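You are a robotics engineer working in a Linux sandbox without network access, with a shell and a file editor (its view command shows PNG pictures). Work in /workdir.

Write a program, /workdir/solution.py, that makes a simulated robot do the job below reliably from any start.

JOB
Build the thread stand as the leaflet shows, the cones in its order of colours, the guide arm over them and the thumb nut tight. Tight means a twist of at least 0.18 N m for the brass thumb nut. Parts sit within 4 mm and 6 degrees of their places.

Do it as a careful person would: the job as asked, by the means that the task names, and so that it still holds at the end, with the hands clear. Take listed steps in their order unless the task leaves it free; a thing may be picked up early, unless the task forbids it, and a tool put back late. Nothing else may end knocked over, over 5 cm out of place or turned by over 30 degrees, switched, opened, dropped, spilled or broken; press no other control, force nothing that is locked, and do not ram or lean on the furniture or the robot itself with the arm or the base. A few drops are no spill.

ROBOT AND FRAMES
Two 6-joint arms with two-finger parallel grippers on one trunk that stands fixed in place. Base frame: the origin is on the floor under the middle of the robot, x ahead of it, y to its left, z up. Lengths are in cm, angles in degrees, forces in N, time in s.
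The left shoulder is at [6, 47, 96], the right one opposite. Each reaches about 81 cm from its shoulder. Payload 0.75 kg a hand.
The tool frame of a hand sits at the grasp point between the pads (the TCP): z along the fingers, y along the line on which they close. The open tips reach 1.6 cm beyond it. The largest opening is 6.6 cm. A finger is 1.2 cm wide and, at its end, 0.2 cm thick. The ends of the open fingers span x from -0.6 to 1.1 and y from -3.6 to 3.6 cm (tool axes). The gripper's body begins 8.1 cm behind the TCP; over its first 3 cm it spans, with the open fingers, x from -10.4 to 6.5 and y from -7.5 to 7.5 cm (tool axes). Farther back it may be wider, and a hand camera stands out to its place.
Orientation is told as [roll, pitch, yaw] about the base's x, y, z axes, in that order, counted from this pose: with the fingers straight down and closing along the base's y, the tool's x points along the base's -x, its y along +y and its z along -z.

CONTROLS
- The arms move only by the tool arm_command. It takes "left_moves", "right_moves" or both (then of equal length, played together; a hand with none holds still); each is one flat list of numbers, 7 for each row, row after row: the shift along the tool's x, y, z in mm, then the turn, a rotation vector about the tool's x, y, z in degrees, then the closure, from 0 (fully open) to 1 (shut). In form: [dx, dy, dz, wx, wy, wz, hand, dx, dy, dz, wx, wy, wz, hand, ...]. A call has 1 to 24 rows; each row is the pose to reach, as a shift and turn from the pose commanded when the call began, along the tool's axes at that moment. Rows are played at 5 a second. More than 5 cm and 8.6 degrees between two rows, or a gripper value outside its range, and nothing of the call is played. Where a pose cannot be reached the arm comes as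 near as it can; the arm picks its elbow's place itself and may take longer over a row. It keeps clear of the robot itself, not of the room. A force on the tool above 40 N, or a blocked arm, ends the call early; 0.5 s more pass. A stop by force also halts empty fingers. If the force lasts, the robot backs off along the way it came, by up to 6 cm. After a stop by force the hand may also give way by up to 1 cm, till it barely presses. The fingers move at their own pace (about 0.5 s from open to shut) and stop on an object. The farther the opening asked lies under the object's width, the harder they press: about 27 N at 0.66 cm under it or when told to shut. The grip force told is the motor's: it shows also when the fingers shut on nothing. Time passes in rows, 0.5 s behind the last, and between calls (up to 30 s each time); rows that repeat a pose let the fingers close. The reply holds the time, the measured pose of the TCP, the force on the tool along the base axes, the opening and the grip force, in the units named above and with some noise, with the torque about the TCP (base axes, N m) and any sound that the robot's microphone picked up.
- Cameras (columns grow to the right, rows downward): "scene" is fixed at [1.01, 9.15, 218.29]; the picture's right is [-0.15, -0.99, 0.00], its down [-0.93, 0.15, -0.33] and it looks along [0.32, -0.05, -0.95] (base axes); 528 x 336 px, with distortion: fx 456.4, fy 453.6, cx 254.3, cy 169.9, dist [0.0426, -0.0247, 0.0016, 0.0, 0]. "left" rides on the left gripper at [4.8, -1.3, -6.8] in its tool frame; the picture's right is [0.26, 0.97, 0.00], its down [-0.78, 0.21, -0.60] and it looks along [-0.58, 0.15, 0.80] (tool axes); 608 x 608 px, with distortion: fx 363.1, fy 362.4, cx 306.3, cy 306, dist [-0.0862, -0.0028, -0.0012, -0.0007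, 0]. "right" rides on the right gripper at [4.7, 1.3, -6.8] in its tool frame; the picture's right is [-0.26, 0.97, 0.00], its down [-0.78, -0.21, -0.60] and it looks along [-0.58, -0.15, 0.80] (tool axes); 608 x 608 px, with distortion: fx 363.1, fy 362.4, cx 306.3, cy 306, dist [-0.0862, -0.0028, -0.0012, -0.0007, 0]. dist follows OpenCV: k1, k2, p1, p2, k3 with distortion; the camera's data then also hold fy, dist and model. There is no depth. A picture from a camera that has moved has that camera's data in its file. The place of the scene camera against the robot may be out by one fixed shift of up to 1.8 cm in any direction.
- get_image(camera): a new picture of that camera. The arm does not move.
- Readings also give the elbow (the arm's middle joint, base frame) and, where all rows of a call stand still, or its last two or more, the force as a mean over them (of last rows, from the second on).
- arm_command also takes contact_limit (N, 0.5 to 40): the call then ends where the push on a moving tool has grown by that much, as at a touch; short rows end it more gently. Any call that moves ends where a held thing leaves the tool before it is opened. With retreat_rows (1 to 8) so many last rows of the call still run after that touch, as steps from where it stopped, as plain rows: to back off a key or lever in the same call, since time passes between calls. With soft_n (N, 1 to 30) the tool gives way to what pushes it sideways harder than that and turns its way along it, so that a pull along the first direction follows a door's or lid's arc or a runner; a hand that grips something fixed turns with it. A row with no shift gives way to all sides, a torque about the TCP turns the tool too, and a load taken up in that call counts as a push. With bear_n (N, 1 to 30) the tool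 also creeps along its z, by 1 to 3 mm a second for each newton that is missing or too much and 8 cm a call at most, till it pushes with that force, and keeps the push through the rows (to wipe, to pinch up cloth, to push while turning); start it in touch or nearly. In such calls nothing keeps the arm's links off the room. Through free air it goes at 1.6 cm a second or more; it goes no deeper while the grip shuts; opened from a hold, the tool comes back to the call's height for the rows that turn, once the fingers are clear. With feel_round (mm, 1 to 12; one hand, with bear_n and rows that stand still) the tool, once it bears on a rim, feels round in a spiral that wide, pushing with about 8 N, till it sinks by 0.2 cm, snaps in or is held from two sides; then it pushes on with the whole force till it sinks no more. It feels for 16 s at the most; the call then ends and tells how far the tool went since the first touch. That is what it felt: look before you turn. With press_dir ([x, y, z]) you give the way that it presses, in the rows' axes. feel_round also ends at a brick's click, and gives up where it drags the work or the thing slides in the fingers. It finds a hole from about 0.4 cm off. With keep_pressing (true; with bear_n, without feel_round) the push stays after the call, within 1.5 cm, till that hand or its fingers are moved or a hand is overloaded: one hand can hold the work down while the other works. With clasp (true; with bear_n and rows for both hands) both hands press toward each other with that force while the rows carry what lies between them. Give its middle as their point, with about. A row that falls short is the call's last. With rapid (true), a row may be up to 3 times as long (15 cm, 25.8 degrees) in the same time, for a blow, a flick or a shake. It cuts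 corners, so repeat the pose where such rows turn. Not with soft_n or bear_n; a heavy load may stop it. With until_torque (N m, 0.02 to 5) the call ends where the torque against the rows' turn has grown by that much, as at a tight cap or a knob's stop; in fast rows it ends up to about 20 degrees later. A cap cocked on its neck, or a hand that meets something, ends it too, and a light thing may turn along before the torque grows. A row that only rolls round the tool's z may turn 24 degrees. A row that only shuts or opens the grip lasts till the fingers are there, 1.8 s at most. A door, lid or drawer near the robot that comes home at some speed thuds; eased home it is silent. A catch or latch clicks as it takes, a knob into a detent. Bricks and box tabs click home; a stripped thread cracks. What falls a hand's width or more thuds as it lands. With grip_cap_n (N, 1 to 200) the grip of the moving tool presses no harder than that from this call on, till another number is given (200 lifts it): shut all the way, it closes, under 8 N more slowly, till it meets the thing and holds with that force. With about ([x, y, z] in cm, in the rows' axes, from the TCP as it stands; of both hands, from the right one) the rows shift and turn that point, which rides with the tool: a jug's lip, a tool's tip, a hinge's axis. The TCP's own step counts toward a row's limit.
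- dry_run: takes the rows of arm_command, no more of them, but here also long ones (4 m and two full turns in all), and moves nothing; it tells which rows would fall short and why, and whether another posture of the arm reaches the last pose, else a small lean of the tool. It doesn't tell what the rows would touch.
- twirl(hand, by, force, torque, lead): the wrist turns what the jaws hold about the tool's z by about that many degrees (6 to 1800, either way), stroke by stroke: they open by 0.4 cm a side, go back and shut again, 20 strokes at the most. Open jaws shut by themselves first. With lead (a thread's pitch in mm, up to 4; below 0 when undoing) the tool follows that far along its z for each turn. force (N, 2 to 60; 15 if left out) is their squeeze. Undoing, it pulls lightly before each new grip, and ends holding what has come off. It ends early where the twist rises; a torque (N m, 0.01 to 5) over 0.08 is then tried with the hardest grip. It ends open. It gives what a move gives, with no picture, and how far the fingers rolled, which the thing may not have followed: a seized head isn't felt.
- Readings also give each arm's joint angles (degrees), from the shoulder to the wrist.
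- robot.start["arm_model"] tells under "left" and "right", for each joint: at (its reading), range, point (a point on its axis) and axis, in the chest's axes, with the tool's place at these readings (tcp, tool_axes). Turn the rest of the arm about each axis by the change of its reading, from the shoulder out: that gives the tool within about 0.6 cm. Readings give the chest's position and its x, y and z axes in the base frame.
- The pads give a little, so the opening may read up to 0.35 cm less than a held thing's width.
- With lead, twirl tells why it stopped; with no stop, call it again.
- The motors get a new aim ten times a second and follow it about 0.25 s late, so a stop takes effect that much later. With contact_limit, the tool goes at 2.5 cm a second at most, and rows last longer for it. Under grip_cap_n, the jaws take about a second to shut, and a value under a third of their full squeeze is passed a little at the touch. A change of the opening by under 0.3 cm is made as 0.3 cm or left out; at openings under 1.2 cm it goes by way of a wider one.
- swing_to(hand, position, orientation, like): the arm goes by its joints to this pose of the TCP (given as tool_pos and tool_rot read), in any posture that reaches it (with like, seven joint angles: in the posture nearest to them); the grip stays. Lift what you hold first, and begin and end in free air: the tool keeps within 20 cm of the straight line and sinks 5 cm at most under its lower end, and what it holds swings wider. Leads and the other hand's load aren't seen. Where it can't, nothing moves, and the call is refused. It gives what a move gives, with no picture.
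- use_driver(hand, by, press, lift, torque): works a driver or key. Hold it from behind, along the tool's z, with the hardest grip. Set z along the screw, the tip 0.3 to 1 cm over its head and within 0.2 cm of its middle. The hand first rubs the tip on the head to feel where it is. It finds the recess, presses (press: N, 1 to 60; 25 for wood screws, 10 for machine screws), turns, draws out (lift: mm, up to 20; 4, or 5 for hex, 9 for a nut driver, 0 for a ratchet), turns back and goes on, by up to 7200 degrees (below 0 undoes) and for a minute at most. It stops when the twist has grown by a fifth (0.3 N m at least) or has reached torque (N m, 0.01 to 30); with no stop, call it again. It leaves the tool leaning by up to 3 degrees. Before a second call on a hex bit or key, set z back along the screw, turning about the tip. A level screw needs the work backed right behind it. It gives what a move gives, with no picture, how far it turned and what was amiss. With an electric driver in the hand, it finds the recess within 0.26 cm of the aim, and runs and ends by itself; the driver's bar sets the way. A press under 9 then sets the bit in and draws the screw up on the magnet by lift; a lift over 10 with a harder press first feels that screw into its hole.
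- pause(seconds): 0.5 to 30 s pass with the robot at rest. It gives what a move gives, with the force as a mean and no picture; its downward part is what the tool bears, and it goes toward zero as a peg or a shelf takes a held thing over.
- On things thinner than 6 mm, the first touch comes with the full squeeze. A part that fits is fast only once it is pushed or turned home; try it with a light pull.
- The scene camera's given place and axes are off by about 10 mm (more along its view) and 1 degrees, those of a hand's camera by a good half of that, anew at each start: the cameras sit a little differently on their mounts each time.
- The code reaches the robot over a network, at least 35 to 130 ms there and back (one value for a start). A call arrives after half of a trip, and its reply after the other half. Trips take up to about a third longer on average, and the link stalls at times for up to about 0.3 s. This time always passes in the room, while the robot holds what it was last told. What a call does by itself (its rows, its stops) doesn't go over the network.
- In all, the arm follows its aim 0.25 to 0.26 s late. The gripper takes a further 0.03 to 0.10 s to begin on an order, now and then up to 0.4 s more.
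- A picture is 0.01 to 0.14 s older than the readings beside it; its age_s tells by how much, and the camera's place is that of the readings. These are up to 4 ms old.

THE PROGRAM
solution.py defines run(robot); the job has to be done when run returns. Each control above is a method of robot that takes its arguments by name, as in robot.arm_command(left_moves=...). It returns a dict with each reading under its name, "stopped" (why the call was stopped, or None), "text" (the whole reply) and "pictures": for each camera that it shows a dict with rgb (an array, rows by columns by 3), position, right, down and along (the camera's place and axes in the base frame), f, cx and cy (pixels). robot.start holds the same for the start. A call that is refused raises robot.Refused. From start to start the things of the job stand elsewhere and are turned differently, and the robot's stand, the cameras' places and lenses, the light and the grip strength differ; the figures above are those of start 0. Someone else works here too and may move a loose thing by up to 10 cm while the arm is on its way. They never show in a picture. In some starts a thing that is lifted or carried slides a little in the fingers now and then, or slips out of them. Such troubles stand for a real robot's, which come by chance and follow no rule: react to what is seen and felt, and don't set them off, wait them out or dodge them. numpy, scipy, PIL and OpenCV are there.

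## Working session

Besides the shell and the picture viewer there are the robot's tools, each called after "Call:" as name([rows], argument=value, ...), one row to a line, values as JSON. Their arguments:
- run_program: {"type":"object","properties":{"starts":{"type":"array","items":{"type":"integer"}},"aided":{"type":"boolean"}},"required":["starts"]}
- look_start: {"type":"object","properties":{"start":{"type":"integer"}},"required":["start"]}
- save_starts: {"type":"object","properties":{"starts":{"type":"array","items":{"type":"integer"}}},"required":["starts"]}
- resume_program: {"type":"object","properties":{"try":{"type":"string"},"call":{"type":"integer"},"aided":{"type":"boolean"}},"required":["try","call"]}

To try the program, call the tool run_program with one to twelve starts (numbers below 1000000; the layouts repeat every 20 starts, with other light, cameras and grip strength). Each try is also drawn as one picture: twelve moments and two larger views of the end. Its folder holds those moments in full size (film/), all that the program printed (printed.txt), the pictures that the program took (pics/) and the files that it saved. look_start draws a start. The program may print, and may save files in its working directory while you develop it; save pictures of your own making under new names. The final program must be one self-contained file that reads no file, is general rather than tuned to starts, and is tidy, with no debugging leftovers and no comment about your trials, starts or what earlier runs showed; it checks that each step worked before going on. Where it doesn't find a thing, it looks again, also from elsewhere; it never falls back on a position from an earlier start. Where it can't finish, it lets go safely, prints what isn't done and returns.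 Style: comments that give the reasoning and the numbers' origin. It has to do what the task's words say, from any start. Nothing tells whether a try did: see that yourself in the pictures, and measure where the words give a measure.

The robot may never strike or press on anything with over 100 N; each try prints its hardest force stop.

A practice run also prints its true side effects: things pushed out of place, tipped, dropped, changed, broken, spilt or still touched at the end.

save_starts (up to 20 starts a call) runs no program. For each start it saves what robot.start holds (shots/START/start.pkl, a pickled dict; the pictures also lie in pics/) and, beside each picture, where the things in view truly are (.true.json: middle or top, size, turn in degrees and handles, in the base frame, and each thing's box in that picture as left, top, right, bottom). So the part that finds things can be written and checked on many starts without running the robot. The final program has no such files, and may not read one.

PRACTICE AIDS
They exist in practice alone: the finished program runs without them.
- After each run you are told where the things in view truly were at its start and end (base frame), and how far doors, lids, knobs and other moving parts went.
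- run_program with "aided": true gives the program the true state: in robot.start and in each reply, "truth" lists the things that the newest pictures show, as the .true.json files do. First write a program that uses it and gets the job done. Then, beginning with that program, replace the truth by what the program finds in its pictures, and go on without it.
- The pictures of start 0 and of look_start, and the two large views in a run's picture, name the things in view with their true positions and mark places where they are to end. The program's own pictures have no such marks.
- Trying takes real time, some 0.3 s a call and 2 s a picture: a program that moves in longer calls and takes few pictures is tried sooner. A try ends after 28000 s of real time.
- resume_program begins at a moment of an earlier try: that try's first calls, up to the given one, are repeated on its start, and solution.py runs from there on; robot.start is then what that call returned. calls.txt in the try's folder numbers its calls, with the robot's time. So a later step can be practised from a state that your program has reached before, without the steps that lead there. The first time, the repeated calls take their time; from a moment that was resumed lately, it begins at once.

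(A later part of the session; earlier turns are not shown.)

```bash
cd /workdir; cat src/c_vision.py src/d_belief.py
```

```text
# ---------------------------------------------------------------------------------------------
# Pictures: colour classes, edges, and the fit of a shape to them
# ---------------------------------------------------------------------------------------------

def above(value, limit, softness):
    return np.clip(0.5 + (value - limit) / (2 * softness), 0, 1)


def pick(image, px):
    return cv2.remap(image, px.astype(np.float32), None, cv2.INTER_LINEAR, borderMode=cv2.BORDER_CONSTANT)


class View:
    """One picture, and the maps that are drawn from it."""
    # Brightness, and red-green and yellow-blue weighted up: shadows change the first, things all three.
    CHANNELS = np.array([[0.33, 0.34, 0.33], [0.7, -0.7, 0.0], [0.45, 0.45, -0.9]], np.float32)

    def __init__(self, picture):
        self.rgb, self.lens = np.asarray(picture["rgb"], np.float32), Lens(picture)
        self.size = np.array(self.rgb.shape[1::-1])
        self.colour = cv2.GaussianBlur(self.rgb @ self.CHANNELS.T, (0, 0), 0.7)
        self.grain = 0.74 * float(np.median(np.abs(self.colour[2:, :, 0] - self.colour[:-2, :, 0])))
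        self.free = np.ones(self.rgb.shape[:2], np.float32)  # 0 where the fingers are
        self.bench_colour, self.maps = np.full(3, 160, np.float32), {}

    def inside(self, px, border=4):
        return ((px > border) & (px < self.size - 1 - border)).all(-1)

    def balanced(self):
        """Log colour against the bench's grey, which takes out exposure and colour cast."""
        if "balanced" not in self.maps:
            self.maps["balanced"] = np.log((cv2.GaussianBlur(self.rgb, (0, 0), 1.0) + 6) / (self.bench_colour + 6))
        return self.maps["balanced"]

    def paint(self, name):
        """How surely each pixel is of a colour class; the limits lie halfway between bench and part."""
        if name not in self.maps:
            tone = self.balanced()
            light, chroma = tone.max(2), tone.max(2) - tone.min(2)
            self.maps[name] = {
                "black": lambda: above(-light, 0.65, 0.15) * above(-chroma, -0.4, 0.1),
                "white": lambda: above(light, 0.12, 0.06) * above(-chroma, -0.25, 0.08),
                "slate": lambda: above(tone[..., 2] - tone[..., 0], 0.11, 0.04) * above(-chroma, -0.55, 0.1) * above(light, -1.0, 0.15),
                "vivid": lambda: above(chroma, 0.42, 0.12) * above(light, -1.1, 0.15),
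            }[name]()
        return self.maps[name]

    def field(self, paint, level):
        """For the coarse search, at 1 / 2 ** level of the size: the colour class's slope (1 across a clean
        border) and the direction of edges as a doubled angle (of length 1 on a clean edge)."""
        if (paint, level) not in self.maps:
            def shrunk(image, scale):
                return cv2.resize(image, None, fx=1 / scale, fy=1 / scale, interpolation=cv2.INTER_AREA)

            def slopes(image):
                return cv2.Sobel(image, -1, 1, 0) / 8, cv2.Sobel(image, -1, 0, 1) / 8

            fine = 2 ** max(level - 1, 0)
            gx, gy = slopes(shrunk(self.colour, fine))
            xx, xy, yy = (gx * gx).sum(2), (gx * gy).sum(2), (gy * gy).sum(2)
            floor = 2 * self.grain / fine + 0.025 * shrunk(self.colour[..., 0], fine) + 0.5
            lines = shrunk(np.dstack([xx - yy, 2 * xy]) / (xx + yy + floor ** 2)[..., None], 2 ** level / fine)
            borders = np.dstack(slopes(shrunk(self.paint(paint), 2 ** level))) if paint else np.zeros_like(lines)
            # The ends of the rods, which have no colour class, are best seen in front of the fingers.
            free = cv2.erode(shrunk(self.free, 2 ** level), np.ones((3, 3)))[..., None] if paint else 1
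            self.maps[paint, level] = cv2.GaussianBlur(np.dstack([3.5 * borders, 1.3 * lines]) * free, (0, 0), 1.1)
        return self.maps[paint, level]

    def steps_across(self, px, normal, reach):
        """Sub-pixel offsets of the colour steps along each normal, and their strengths (0 to 1)."""
        line = px[:, None] + normal[:, None] * np.arange(-reach - 2, reach + 3)[None, :, None]
        along = np.c_[-normal[:, 1], normal[:, 0]][:, None]
        strips = [cv2.remap(self.colour, (line + along * u).astype(np.float32), None, cv2.INTER_LINEAR,
                            borderMode=cv2.BORDER_REPLICATE) for u in (-1.5, 0, 1.5)]
        mean = sum(strips) / 3
        slope = np.linalg.norm(mean[:, 2:] - mean[:, :-2], axis=2) / 2
        # A step counts for less if it is lost in the grain or crosses the predicted edge.
        crossing = np.linalg.norm(strips[2] - strips[0], axis=2)[:, 1:-1] / 3
        floor = 1.5 * self.grain + 0.012 * mean[:, 1:-1, 0] + 0.3
        strength = slope ** 2 / (slope ** 2 + (2 * crossing) ** 2 + (2 * floor) ** 2)
        left, mid, right = slope[:, :-2], slope[:, 1:-1], slope[:, 2:]
        peak = (mid > left) & (mid >= right)
        shift = np.where(peak, 0.5 * (left - right) / np.minimum(left - 2 * mid + right, -1e-6), 0)
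        # Of two steps close together the steeper one is more likely the thing's own edge.
        rank = np.sqrt(mid / (cv2.dilate(mid, np.ones((1, 9), np.uint8)) + 1e-6))
        return np.arange(-reach, reach + 1) + shift, np.where(peak, strength[:, 1:-1] * rank, 0)


def hidden_by(screens, eye, points):
    """Which points the screens, each (shape, pose, margin), hide from the eye."""
    hidden = np.zeros(len(points), bool)
    for shape, place, margin in screens if len(points) else ():
        back = inv(place)
        hidden |= shape.hides(apply(back, eye), apply(back, points), margin)
    return hidden


class Edges:
    """The edge samples of one placed shape that a camera can see."""

    def __init__(self, view, camera, shape, place, screens):
        self.view, self.camera = view, camera
        to_camera, eye = inv(camera) @ place, apply(inv(place), camera[:3, 3])
        index, outline = shape.showing(eye)
        keep = ~shape.hides(eye, shape.points[index] + shape.sunk[index, None] * UP, -0.03)
        index, outline = index[keep], outline[keep]
        local = apply(to_camera, shape.points[index])
        keep = (local[:, 2] > 1) & view.inside(view.lens.project(local))
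        keep[keep] = ~hidden_by(screens, camera[:3, 3], apply(place, shape.points[index[keep]] + shape.sunk[index[keep], None] * UP))
        self.share = keep.sum() / max(len(keep), 1)
        self.index, outline = index[keep], outline[keep]
        self.points = shape.points[self.index]
        self.px = view.lens.project(local[keep])
        step = view.lens.project(apply(to_camera, self.points + shape.steps[self.index])) - self.px
        length = np.linalg.norm(step, axis=1) + 1e-9
        self.normal = np.c_[step[:, 1], -step[:, 0]] / length[:, None]
        self.weight = np.minimum(length / 8, 1.0)  # samples nearer than 8 pixels share their errors
        # Normals point outward: away from the face that is turned to the eye.
        left, right = shape.left[self.index], shape.right[self.index]
        rays = unit(eye - self.points + 1e-9)
        outward = left * np.abs((right * rays).sum(1))[:, None] + right * np.abs((left * rays).sum(1))[:, None]
        out = view.lens.project(apply(to_camera, self.points + 0.02 * unit(outward + 1e-9))) - self.px
        self.normal *= np.where((out * self.normal).sum(1) < 0, -1, 1)[:, None]
        # The rim is the part of the outline with no more of the shape itself behind it.
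        beyond = eye + 3 * (self.points + 0.12 * unit(outward + 1e-9) - eye)
        self.rim = outline & ~shape.hides(eye, beyond, 0.0)
        # Errors that samples share, however many there are: blur shifts or fattens the outline by some 0.4
        # pixels, the thing may be a little fatter than its model, and each 2.5 cm of edge has an error of its own.
        self.rough = shape.rough * view.lens.f[0] / local[keep, 2]
        sides = np.round(np.arctan2(*self.normal.T) / (math.pi / 2)) % 4
        patch = np.unique(np.floor(self.points / 2.5 + 0.3) @ [4, 400, 40000] + sides, return_inverse=True)[1]
        self.shared = np.c_[0.4 * self.normal, 0.4 * self.rim, 0.5 * self.rough * outline,
                            np.eye(patch.max(initial=-1) + 1)[patch] * np.hypot(0.25, self.rough)[:, None]]

    def motion(self, place):
        """Each sample's pixel, and how a twist of the shape moves it (samples x 2 x 6)."""
        world = apply(place, self.points)
        local = apply(inv(self.camera), world)
        px = self.view.lens.project(local)
        slope = np.stack([self.view.lens.project(local + 0.01 * axis) - px for axis in self.camera[:3, :3]], 2) / 0.01
        return px, np.concatenate([slope, np.cross((world - place[:3, 3])[:, None], slope)], 2)

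    def search(self, paint, place, root, rng):
        """The twist, within the doubt `root` @ normal noise, that lays the samples best on the picture.

        A swarm of guesses is scored on ever sharper maps; the best of each round breed the next."""
        chosen = rng.choice(len(self.px), min(len(self.px), 160), False, self.weight / self.weight.sum())
        px, slope = (a[chosen] for a in self.motion(place))
        slope = (slope @ root).reshape(-1, 6)
        stiffness = slope.T @ slope / len(px)  # squared pixels for each unit of doubt
        nx, ny = self.normal[chosen].T
        pattern = np.c_[-nx * self.rim[chosen], -ny * self.rim[chosen], nx * nx - ny * ny, 2 * nx * ny].astype(np.float32)
        top = int(np.clip(round(math.log2(math.sqrt(np.trace(stiffness)) / 4 + 1e-9)), 0, 3))
        swarm = 1.3 * rng.standard_normal((2500, 6))
        for level, width in [(top, 2.0)] + [(k, 1.2) for k in range(top, -1, -1)] + [(0, 0.6)]:
            spots = (px + (swarm @ slope.T).reshape(len(swarm), -1, 2) + 0.5) / 2 ** level - 0.5
            score = pick(self.view.field(paint, level), spots).reshape(len(swarm), -1) @ pattern.ravel() / len(px)
            best = swarm[np.argsort(0.008 * (swarm ** 2).sum(1) - score)[:30]]
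            step = np.linalg.cholesky(np.linalg.inv(4 * np.eye(6) + stiffness / (width * 2 ** level) ** 2))
            swarm = np.vstack([best, np.repeat(best, 30, 0) + rng.standard_normal((900, 6)) @ step.T])
        return root @ swarm[0]

    def match(self, place, steps, width):
        """Information and pull on the shape's twist from the colour steps within `width` pixels."""
        px, slope = self.motion(place)
        miss = steps[0] - ((px - self.px) * self.normal).sum(1)[:, None]
        share = steps[1] * np.exp(-0.5 * miss ** 2 / (width ** 2 + 0.5 * self.rough[:, None] ** 2))
        total = share.sum(1)
        self.support = total / (total + 0.25)
        rows = np.c_[(slope * self.normal[..., None]).sum(1), self.shared]
        weighted = rows.T * self.weight * self.support / max(0.8 * width, 1.0) ** 2
        H, pull = weighted @ rows, weighted @ ((share * miss).sum(1) / (total + 1e-9))
        gain = H[:6, 6:] @ np.linalg.inv(H[6:, 6:] + np.eye(len(H) - 6))
        return H[:6, :6] - gain @ H[6:, :6], pull[:6] - gain @ pull[6:]


class Fit:
    """Where a picture shows a shape that is expected at `place`, with the covariance `doubt`."""
    LEAST = 5  # independent samples, 40 pixels of edge; with fewer the shape counts as out of view

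    def __init__(self, view, camera, shape, paint, place, doubt, screens, rng):
        self.in_view, self.support, self.contrast, self.share, self.evidence, self.surprise = False, 0.0, 0.0, 0.0, 0.0, 0.0
        values, vectors = np.linalg.eigh(doubt)
        root = vectors * np.sqrt(np.maximum(values, 0))
        expected, edges = place, Edges(view, camera, shape, place, screens)
        if edges.weight.sum() < self.LEAST:
            return
        self.in_view, self.share = True, edges.share
        self.blur = math.sqrt(((edges.motion(place)[1] @ root) ** 2).sum() / len(edges.px))
        for scale in [1.0] * (self.blur > 2) + [5 / self.blur] * (self.blur > 15):
            place = nudged(place, edges.search(paint, place, root * scale, rng))
            edges = Edges(view, camera, shape, place, screens)
            if edges.weight.sum() < self.LEAST:
                return
        steps = view.steps_across(edges.px, edges.normal, 8)
        for width in (2.5, 2.5, 1.8, 1.8, 1.2, 1.2, 1.2):
            H, pull = edges.match(place, steps, width)
            so_far = twist_between(expected, place)
            doubts = np.linalg.solve(np.eye(6) + root.T @ H @ root, root.T @ (pull + H @ so_far))
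            place = nudged(expected, root @ doubts)
        self.information, self.pull = edges.match(place, steps, 1.2)
        self.place, self.edges, self.surprise, self.share = place, edges, np.linalg.norm(doubts), edges.share
        self.support = np.average(edges.support, weights=edges.weight)
        self.evidence = edges.weight @ (edges.support - 0.25)  # grain and clutter alone give a support of 0.25
        if paint and edges.rim.any():
            px, normal = edges.motion(place)[0][edges.rim], edges.normal[edges.rim]
            inner, outer = (pick(view.paint(paint), (px + s * normal)[None])[0] for s in (-3, 3))
            self.contrast = np.average(inner - outer, weights=edges.weight[edges.rim])


# ---------------------------------------------------------------------------------------------
# Belief: one Kalman filter over the arms' errors and the poses of all things.
# Its frame is the robot's base frame, lowered so that the bench's top is z = 0.
# ---------------------------------------------------------------------------------------------

BENCH_HEIGHT, BENCH_HEIGHT_DOUBT = 74.0, 2.0  # a desk's height; the first picture of the base measures it


class Belief:
    def __init__(self):
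        self.cov, self.owners = np.zeros((0, 0)), []

    def enrol(self, owner, size):
        owner.slot = slice(len(self.cov), len(self.cov) + size)
        self.cov = np.pad(self.cov, (0, size))
        self.owners.append(owner)

    def drop_last(self):
        kept = self.owners.pop().slot.start
        self.cov = self.cov[:kept, :kept].copy()

    def renew(self, slot, cov, link=None):
        """Give a slot a new value: `link` @ state plus noise of covariance `cov`."""
        link = np.zeros((len(cov), len(self.cov))) if link is None else link
        across = link @ self.cov
        self.cov[slot, :], self.cov[:, slot] = across, across.T
        self.cov[slot, slot] = across @ link.T + cov

    def blank(self):
        return np.zeros((6, len(self.cov)))

    def absorb(self, relation, seen, information, pull):
        """Take in that a shape was `seen` at a pose; `relation` tells the expected pose and its slope."""
        done = np.zeros(len(self.cov))
        for _ in range(3):  # the first errors are degrees large, so the step is taken anew from where it led
            expected, slope = relation()
            across = self.cov @ slope.T
            gain = across @ np.linalg.inv(np.eye(6) + information @ slope @ across)
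            step = gain @ (pull + information @ (twist_between(expected, seen) + slope @ done)) - done
            for owner in self.owners:
                owner.nudge(step[owner.slot])
            done += step
        self.cov -= gain @ information @ across.T
        self.cov = (self.cov + self.cov.T) / 2


def held_against(frame, reference):
    """A relation for Belief.absorb: a frame's pose, told as if the reference stayed where it is now."""
    was = reference()[0]

    def relation():
        (place, slope), (now, reference_slope) = frame(), reference()
        return was @ inv(now) @ place, slope - carried(reference_slope, place[:3, 3] - now[:3, 3])

    return relation


class Thing:
    """Something on the bench or in a hand; `place` is then its pose in that hand's frame."""

    def __init__(self, belief, kind, place, doubt, link=None):
        self.belief, self.kind, self.place = belief, kind, place
        self.holder, self.seat, self.hue = None, None, np.zeros(3)
        self.sightings, self.misses = 0, 0
        belief.enrol(self, 6)
        belief.renew(self.slot, doubt, None if link is None else np.pad(link, ((0, 0), (0, 6))))

    def nudge(self, twist):
        self.place = nudged(self.place, twist)

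    @property
    def world(self):
        return self.holder.tool @ self.place if self.holder else self.place

    def frame(self, offset=np.eye(4)):
        """The pose of a frame fixed to the thing, and how the filter's state moves it."""
        if self.holder:
            tool, slope = self.holder.frame()
            slope = carried(slope, tool[:3, :3] @ self.place[:3, 3])
        else:
            tool, slope = np.eye(4), self.belief.blank()
        slope[:, self.slot] = both_ways(tool[:3, :3])
        world = tool @ self.place
        return world @ offset, carried(slope, world[:3, :3] @ offset[:3, 3])

    def loosen(self, doubt):
        self.belief.cov[self.slot, self.slot] += doubt

    def move_to(self, place, link, doubt):
        """Give the thing a new place, which shares the errors that `link` tells of."""
        self.place, self.holder, self.misses = place, None, 0
        self.belief.renew(self.slot, doubt, link)


class ArmModel:
    """Where a hand and its camera truly are, given what the motors read.

    The errors are joint zeros (degrees), the shift and lean of the arm's mount, a remainder that changes
    as the arm moves on, and the camera's seat. Their sizes follow the robot's data sheet."""
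    ZEROS, MOUNT, REST, SEAT = slice(0, 6), slice(6, 12), slice(12, 18), slice(18, 24)
    REMAINDER = spread(0.05, 0.1)

    def __init__(self, belief, start, side):
        self.belief, self.side, self.kin = belief, side, Kinematics(start, side)
        self.errors, self.seatings = np.zeros(24), 0
        self.errors[8] = -BENCH_HEIGHT
        belief.enrol(self, 24)
        cov = np.zeros((24, 24))
        cov[self.ZEROS, self.ZEROS] = np.diag(np.array([0.9, 0.9, 0.9, 2.7, 2.7, 2.7]) ** 2)
        cov[self.MOUNT, self.MOUNT] = spread(0.4, [0.35, 0.35, 0])
        cov[self.REST, self.REST] = self.REMAINDER
        cov[self.SEAT, self.SEAT] = spread([0.35, 0.35, 0.85], 0.35)
        belief.renew(self.slot, cov)
        self.q = np.array(start[side + "_joint angles"])[Kinematics.JOINTS]
        self.take_readings(start)
        self.seat = inv(self.read) @ camera_pose(start["pictures"][side])

    def nudge(self, step):
        self.errors += step

    def take_readings(self, reply):
        self.width = reply[self.side + "_width"]
        self.read_at(pose(from_rpy(reply[self.side + "_tool_rot"]), reply[self.side + "_tool_pos"]),
                     np.array(reply[self.side + "_joint angles"])[Kinematics.JOINTS])

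    def read_at(self, read, q):
        q = self.kin.refined(q, read)
        # What the model leaves unexplained stays much the same nearby, and is new some 25 degrees on.
        kept = math.exp(-np.linalg.norm(q - self.q) / 25)
        rest = np.arange(self.slot.start, self.slot.stop)[self.REST]
        link = self.belief.blank()
        link[:, rest] = kept * np.eye(6)
        self.belief.renew(slice(rest[0], rest[-1] + 1), (1 - kept ** 2) * self.REMAINDER, link)
        self.errors[self.REST] *= kept
        zeros = np.arange(self.slot.start, self.slot.stop)[self.ZEROS]
        self.belief.cov[zeros, zeros] += (1 - kept) * 0.03 ** 2
        self.read, self.q = read, q

    def mount(self):
        about = pose(None, self.kin.shoulder)
        return nudged(about, self.errors[self.MOUNT]) @ inv(about)

    def true_pose(self, q):
        return nudged(self.mount() @ self.kin.forward(q + self.errors[self.ZEROS]), self.errors[self.REST])

    def joints_for(self, T, like=None):
        """The readings at which the tool is truly at T, or None if that is out of reach."""
        q = self.kin.inverse(inv(self.mount()) @ nudged(T, -self.errors[self.REST]))
        if q is None:
            return None
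        return (q if like is None else self.kin.nearest(q, like)) - self.errors[self.ZEROS]

    @property
    def tool(self):
        return self.true_pose(self.q)

    def frame(self):
        tool, slope = self.tool, self.belief.blank()
        slope[:, self.slot][:, self.ZEROS] = self.kin.jacobian(self.q + self.errors[self.ZEROS])
        slope[:, self.slot][:, self.MOUNT] = carried(np.eye(6), tool[:3, 3] - apply(self.mount(), self.kin.shoulder))
        slope[:, self.slot][:, self.REST] = np.eye(6)
        return tool, slope

    def camera_seat(self):
        return self.seat @ nudged(np.eye(4), self.errors[self.SEAT])

    def camera_frame(self):
        tool, slope = self.frame()
        camera = tool @ self.camera_seat()
        slope = carried(slope, camera[:3, 3] - tool[:3, 3])
        slope[:, self.slot][:, self.SEAT] = both_ways(camera[:3, :3])
        return camera, slope

    def fingers(self, tool):
        return [(shape, tool @ pose(None, [0, side * self.width / 2, 0])) for shape, side in zip(FINGERS, (1, -1))]
```

```bash
cd /workdir; cat src/e_scene.py
```

```text
# ---------------------------------------------------------------------------------------------
# The scene: finding things, and keeping track of them from picture to picture
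# ---------------------------------------------------------------------------------------------

CELL = 0.4  # cm; the maps of the bench cover what the arms can reach in front of the robot
GRID = np.stack(np.meshgrid(np.arange(18, 86, CELL), np.arange(-66, 60, CELL), indexing="ij"), -1)
# For each kind that is found by its colour: how many there are, and the height at which it is widest.
SOUGHT = {BASE: (1, 1.0), RACK: (1, 2.2), CONE: (3, 4.0), DISH: (3, 0.5), SLEEVE: (3, 1.6), GUIDE: (1, 0.8), NUT: (1, 0.9)}
# How far a fitted outline may be off because the model is simpler than the thing (cm, degrees).
ROUGHNESS = {LEAFLET: spread(0.06, 0.15), CONE: spread(0.05, 0.4), RACK: spread(0.04, 0.2)}
FINE = spread(0.015, 0.08)
IN_A_HOLE = spread(0.03, [0.6, 0.6, 1.5])  # 0.3 mm of play in a hole 3 cm deep


def hue_of(tones):
    """Log colours without their brightness, as directions."""
    return unit(tones - tones.mean(-1, keepdims=True) + 1e-9)


def footprint(kind, yaw, grow=0.0):
    """The kind's solids from above as a mask on the grid's cells, with its origin in the middle."""
    half = int((np.linalg.norm(kind.shape.points[:, :2], axis=1).max() + 2.5) / CELL)
    cells = np.stack(np.meshgrid(*[np.arange(-half, half + 1) * CELL] * 2, indexing="ij"), -1) @ rz(yaw)[:2, :2]
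    gaps = [np.linalg.norm(np.maximum(np.abs(cells - frame[:2, 3]) - size[:2], 0), axis=2) - size[3] for frame, size in kind.solids]
    return (np.min(gaps, 0) <= grow).astype(np.float32)


class Shot:
    """A picture with the arm that took it, and what it showed."""

    def __init__(self, arm, view):
        self.arm, self.view, self.fits = arm, view, {}
        self.seen, self.missed = set(), set()

    @property
    def camera(self):
        return self.arm.tool @ self.arm.camera_seat()

    def pixels(self, points):
        return self.view.lens.project(apply(inv(self.camera), points))


class Scene:
    def __init__(self, belief, arms):
        self.belief, self.arms, self.things = belief, arms, []
        self.rng = np.random.default_rng(0)
        self.bench_colour, self.leaflet_hues = {}, None
        self.bare = np.zeros(GRID.shape[:2], bool)  # cells that have been seen as bare bench
        heights = np.ix_([arm.slot.start + 8 for arm in arms], [arm.slot.start + 8 for arm in arms])
        belief.cov[heights] += BENCH_HEIGHT_DOUBT ** 2

    def all(self, kind):
        return [thing for thing in self.things if thing.kind is kind]

    def one(self, kind):
        return max(self.all(kind), key=lambda thing: thing.sightings, default=None)

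    def count(self, kind):
        """How many things of a kind are accounted for."""
        return len(self.all(kind)) - len(self.strays(kind))

    def strays(self, kind):
        """Loose things that were gone when last looked for, or that only one picture has shown."""
        return [thing for thing in self.all(kind) if (thing.misses or thing.sightings < 2) and not thing.seat and not thing.holder]

    def add(self, kind, place, doubt, link=None):
        self.things.append(Thing(self.belief, kind, place, doubt, link))
        return self.things[-1]

    def unknown_solids(self):
        """What isn't modelled is given a wide berth: the wall behind the leaflet, and the gear that lies
        beyond the rack's end, which is lower than 12 cm."""
        leaflet, rack, solids = self.one(LEAFLET), self.one(RACK), []
        if leaflet:
            solids.append(cuboid(21, 60, -150, 150, 0, 100, pose(None, leaflet.place[:3, 3])))
        if rack:
            solids.append(cuboid(5, 40, -80, -19, 0, 12, pose(None, rack.place[:3, 3])))
        return solids

    def riders(self, thing):
        return [other for other in self.things if other.seat and other.seat.parent is thing]

    def jostle(self, rod):
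        """A rod that has been touched may lean by its play (0.8 degrees), and takes along what is on it."""
        link = self.belief.blank().T
        for thing in [rod] + self.riders(rod):
            link[thing.slot] = carried(np.eye(6), thing.place[:3, 3] - apply(rod.place, 1.5 * UP))
            thing.loosen(spread(0.02, [0.5, 0.5, 1.0 * bool(thing.kind.symmetry)]) * (thing is not rod))
        self.belief.cov += link @ spread(0, [0.4, 0.4, 1.5 * bool(rod.kind.symmetry)]) @ link.T

    def bed(self, rod):
        """A rod that is home has its foot in the middle of its hole's floor."""
        seat = rod.seat
        relation = held_against(rod.frame, lambda: seat.parent.frame(seat.frame))
        self.belief.absorb(relation, pose(rod.place[:3, :3], seat.place[:3, 3]), np.diag([600.0] * 3 + [0.0] * 3), np.zeros(6))

    def screens(self, shot, but=()):
        """All that can hide a thing. Margins cover what is rough in the hands' shapes and places."""
        screens = [(thing.kind.shape, thing.world, 0.03) for thing in self.things if thing not in but]
        for arm in self.arms:
            own = arm is shot.arm
            screens += [(shape, place, 0.08 if own else 0.35) for shape, place in arm.fingers(arm.tool)]
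            screens += [] if own else [(HAND, arm.tool, 0.5)]
        return screens

    def develop(self, arm, picture):
        """Make a shot of a picture: find the bench's colour in it, and mask the fingers."""
        arm.read_at(camera_pose(picture) @ inv(arm.seat), arm.q)
        shot = Shot(arm, View(picture))
        view = shot.view
        ground = ring(GRID[::4, ::4].reshape(-1, 2), 0)
        ground = ground[(ground[:, 0] > 25) & (ground[:, 0] < 60) & (np.abs(ground[:, 1]) < 35)]
        ground = ground[view.inside(shot.pixels(ground))]
        ground = ground[~hidden_by(self.screens(shot), shot.camera[:3, 3], ground)]
        if len(ground) > 30:
            colours = pick(view.rgb, shot.pixels(ground)[None])[0]
            colours = colours[(colours.min(1) > 0.75 * colours.max(1)) & (colours.min(1) > 60)]
            if len(colours) > 30:
                self.bench_colour[arm] = np.median(colours, 0)
        view.bench_colour = self.bench_colour.get(arm, view.bench_colour)
        if arm.seatings < 3 and arm.width > 6:
            arm.seatings += self.seat_camera(shot)
            view.maps.clear()
        for shape, place in arm.fingers(arm.tool):
            for _, _, corners in shape.pieces:
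                between = np.vstack([corners + s * (np.roll(corners, 4, 0) - corners) for s in (0, 0.25, 0.5)])
                cv2.fillConvexPoly(view.free, cv2.convexHull(shot.pixels(apply(place, between)).astype(np.int32)), 0)
        view.free = cv2.erode(view.free, np.ones((7, 7)))
        return shot

    def fit(self, shot, frame, shape, paint, screens, roughness):
        """Fit a shape at `frame`; gives the fit and a function that takes it into the belief."""
        relation = held_against(frame, shot.arm.camera_frame)
        place, slope = relation()
        fit = Fit(shot.view, shot.camera, shape, paint, place, slope @ self.belief.cov @ slope.T + roughness, screens, self.rng)

        def accept(worth=1.0):
            damping = worth * np.linalg.inv(np.eye(6) + fit.information @ roughness)
            self.belief.absorb(relation, fit.place, damping @ fit.information, damping @ fit.pull)

        return fit, accept

    def seat_camera(self, shot):
        """The open fingers, in the camera's own picture, tell how it sits on the hand."""
        shape = Shape()
        for tip, side in zip(FINGER_TIPS, (1, -1)):
            shape.loft(np.reshape(tip.pieces[0][2], (2, 4, 3)) + [0, side * shot.arm.width / 2, 0], skip=(0,))
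        fit, accept = self.fit(shot, shot.arm.frame, shape, "black", [], spread(0.06, 0.4))
        shot.fits["fingers"] = fit
        if fit.support > 0.6 and fit.contrast > 0.6:
            accept()
            return True
        return False

    def fit_thing(self, shot, thing, screens):
        return self.fit(shot, thing.frame, thing.kind.shape, thing.kind.paint, screens, ROUGHNESS.get(thing.kind, FINE))

    def has_jumped(self, shots, thing, jumps):
        """Grant the least of the `jumps`, each a doubt, with which the thing fits clearly better in some picture."""
        def fits(jump):
            thing.loosen(jump)
            found = [self.fit_thing(shot, thing, self.screens(shot, [thing]))[0] for shot in shots]
            thing.loosen(-jump)
            return found

        best, granted = fits(0), None
        for jump in jumps:
            if all(fit.support > 0.6 and fit.surprise < 3 for fit in best if fit.in_view):
                break
            wider = fits(jump)
            if any(new.support > 0.5 and (new.evidence > 1.2 * old.evidence + 1.5 or old.surprise > 4) for old, new in zip(best, wider)):
                best, granted = wider, jump
        if granted is not None:
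            thing.loosen(granted)
        return granted is not None

    def measure(self, shot, thing, strict=False, worth=1.0):
        """Look for a thing where it is expected. A thing that is new has to show more plainly."""
        kind = thing.kind
        screens = self.screens(shot, [thing] + [stray for stray in self.strays(kind) if strict and stray.misses])
        fit, accept = self.fit_thing(shot, thing, screens)
        shot.fits[thing] = fit
        if strict:
            plain = fit.support > 0.55 and fit.contrast > (0.3 if kind is LEAFLET else 0.45) and fit.share > 0.55
            plain = plain and (kind in (BASE, LEAFLET) or self.stands_free(thing, fit.place))
        else:
            plain = fit.support > 0.5 or (fit.support > 0.4 and (fit.contrast > 0.4 or not kind.paint))
        # A wide search finds a few edges anywhere; it has to rest on a good part of the thing, or on a close view.
        if plain and fit.surprise < 5 and (fit.blur < 8 or fit.share > 0.3 or fit.edges.weight.sum() > 35):
            accept(worth)
            shot.seen.add(thing)
            thing.sightings, thing.misses = thing.sightings + 1, 0
            if kind is CONE:
                thing.hue = thing.hue + self.hue_at(shot, apply(thing.world, np.outer(np.arange(2, 7.5, 0.5), UP)), screens)
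            return True
        if fit.in_view and fit.share > 0.55:
            shot.missed.add(thing)
            thing.misses += 1
        return False

    def stands_free(self, thing, place):
        """No thing can be where another one is."""
        others = Room(self, [other for other in self.things if other is thing or other.misses], surroundings=False)
        points = apply(place, thing.kind.shape.points[::3])
        return np.quantile(others.distances(np.c_[points, np.zeros(len(points))]), 0.1) > 0.05

    @staticmethod
    def hue_at(shot, points, screens):
        """The sum of the hues at those of the points that are in plain view."""
        px = shot.pixels(points)
        plain = shot.view.inside(px) & ~hidden_by(screens, shot.camera[:3, 3], points)
        return plain @ hue_of(pick(shot.view.balanced(), px[None])[0])

    def track(self, shot):
        """Big fixed things go first: they pin the camera down, which narrows the search for the rest."""
        order = {BASE: 0, RACK: 1, LEAFLET: 3, SPINDLE: 4, MAST: 4}
        for thing in sorted(self.things, key=lambda thing: order.get(thing.kind, 2)):
            if not thing.holder:
                self.measure(shot, thing)

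    def from_above(self, shot, height, image):
        """An image laid onto the level plane at a height, and where that plane is in plain view."""
        px = shot.pixels(np.dstack([GRID, np.full(GRID.shape[:2], height)]))
        return pick(image, px), pick(shot.view.free, px) * shot.view.inside(px)

    def guesses(self, shot, kind):
        """Poses at which a patch of the kind's colour has about its footprint, the best first."""
        height = SOUGHT[kind][1]
        paint, clear = self.from_above(shot, height, shot.view.paint(kind.paint))
        cells = np.argwhere(clear * paint > 0.2)
        known = [(thing.kind.shape, thing.world, 0.3) for thing in self.things if thing.seat or thing.holder or not thing.misses]
        taken = cells[hidden_by(known, shot.camera[:3, 3], ring(GRID[tuple(cells.T)], height))]
        clear[tuple(taken.T)] = 0
        evidence = (2 * paint - 1) * clear
        yaws = np.arange(0, kind.symmetry or 1, 6)
        scores = []
        for yaw in yaws:
            inner, outer = footprint(kind, yaw, -0.3 * (not kind.symmetry)), footprint(kind, yaw, 2.2) - footprint(kind, yaw, 0.9)
            scores.append(cv2.filter2D(evidence, -1, 0.6 * inner / inner.sum() - 0.4 * outer / outer.sum(), borderType=cv2.BORDER_CONSTANT))
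        scores, found = np.array(scores), []
        while len(found) < SOUGHT[kind][0] + 3 and scores.max() > 0.4:
            k, i, j = np.unravel_index(scores.argmax(), scores.shape)
            found.append(pose(rz(yaws[k]), [*GRID[i, j], 0]))
            near = np.linalg.norm(GRID - GRID[i, j], axis=2) < max(kind.shape.radius * 0.8, 2)
            scores[np.abs(wrapped(yaws - yaws[k])) < 40] *= ~near
        return found

    def discover(self, shot, kind):
        """Add the things of a kind that this picture shows and that aren't known yet."""
        for guess in self.guesses(shot, kind):
            if len(self.all(kind)) == SOUGHT[kind][0] and not set(self.strays(kind)) - shot.seen:
                break
            # The guess was made through this camera, so it shares the camera's errors.
            camera, slope = shot.arm.camera_frame()
            link = carried(slope, guess[:3, 3] - camera[:3, 3])
            ray = guess[:3, 3] - camera[:3, 3]
            link[:2] -= np.outer(ray[:2] / ray[2], link[2])
            link[2:5] = 0
            link[5] *= bool(kind.symmetry)
            reach = 0.4 + 0.2 * kind.shape.radius
            self.try_out(shot, kind, guess, spread([reach, reach, 0.01], [0.1, 0.1, 5 * bool(kind.symmetry)]), link)

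    def try_out(self, shot, kind, place, doubt, link):
        """Test a guess. If all of its kind are known already, it is the nearest one that went missing."""
        trial = self.add(kind, place, doubt, link)
        found = self.measure(shot, trial, strict=True)
        if found and len(self.all(kind)) <= SOUGHT.get(kind, (1,))[0]:
            return
        self.things.remove(trial)
        shot.missed.discard(trial)
        shot.seen.discard(trial)
        if found:
            thing = min((stray for stray in self.strays(kind) if stray not in shot.seen),
                        key=lambda stray: (not stray.misses, np.linalg.norm(stray.place[:3, 3] - trial.place[:3, 3])))
            turn = wrapped(bearing(thing.place[:3, 0]) - bearing(trial.place[:3, 0]))
            thing.move_to(*trial.frame(pose(rz(turn - wrapped(turn, kind.symmetry or 360)))), np.zeros((6, 6)))
            thing.hue, shot.fits[thing] = trial.hue, shot.fits[trial]
            shot.seen.add(thing)
            shot.missed.discard(thing)
            for rider in self.riders(thing):
                rider.move_to(*rider.seat.linked(), IN_A_HOLE)
        self.belief.drop_last()

    def map_bench(self, shot):
        """Note where the picture shows bare bench: grey, and neither much lighter nor darker than the rest."""
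        tone, clear = self.from_above(shot, 0.0, shot.view.balanced())
        self.bare |= (clear > 0.9) & (np.ptp(tone, axis=2) < 0.09) & (tone.mean(2) > -0.35) & (tone.mean(2) < 0.12)

    def take_in(self, shot):
        """All that is done with any picture: track what is known, and look for what is missing."""
        self.track(shot)
        for kind, (count, _) in SOUGHT.items():
            if (kind is BASE or self.all(BASE)) and self.count(kind) < count:
                self.discover(shot, kind)
            if kind is BASE and self.all(BASE) and not self.all(LEAFLET):
                # The leaflet stands behind the base, facing the robot.
                place, link = self.one(BASE).frame(pose(None, [11, 0, 0]))
                self.try_out(shot, LEAFLET, place, spread([2.5, 6, 0.01], [0.1, 0.1, 2.5]), link)
        if self.all(BASE):
            self.map_bench(shot)
        if self.leaflet_hues is None and self.one(LEAFLET) in shot.seen:
            self.read_leaflet(shot)

    def read_leaflet(self, shot):
        """The cones are the three big patches of colour in the drawing of the finished stand, lower left."""
        left, up = np.meshgrid(np.arange(18, 3, -0.1), np.arange(8, 1.5, -0.1))
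        leaflet = self.one(LEAFLET)
        points = apply(leaflet.place @ LEAFLET_FACE, np.dstack([0 * left, left, up]))
        px = shot.pixels(points)
        if not (shot.view.inside(px).all() and pick(shot.view.free, px).min() > 0.5) or hidden_by(
                self.screens(shot, [leaflet]), shot.camera[:3, 3], points[::8, ::8].reshape(-1, 3)).any():
            return
        tone = pick(shot.view.balanced(), px)
        tone -= np.median(tone, (0, 1))  # the paper's own tint
        mask = cv2.erode((np.ptp(tone, axis=2) > 0.45).astype(np.uint8), np.ones((3, 3)))
        _, labels, stats, middles = cv2.connectedComponentsWithStats(mask)
        areas = np.r_[stats[1:, cv2.CC_STAT_AREA], 0, 0, 0, 0]
        largest = np.argsort(-areas)[:4]
        if areas[largest[2]] > max(100, 2 * areas[largest[3]]):  # 1 square cm; a drawn cone has about 3
            patches = sorted(largest[:3] + 1, key=lambda label: middles[label, 0])
            self.leaflet_hues = [unit(hue_of(tone[labels == label]).sum(0)) for label in patches]
```

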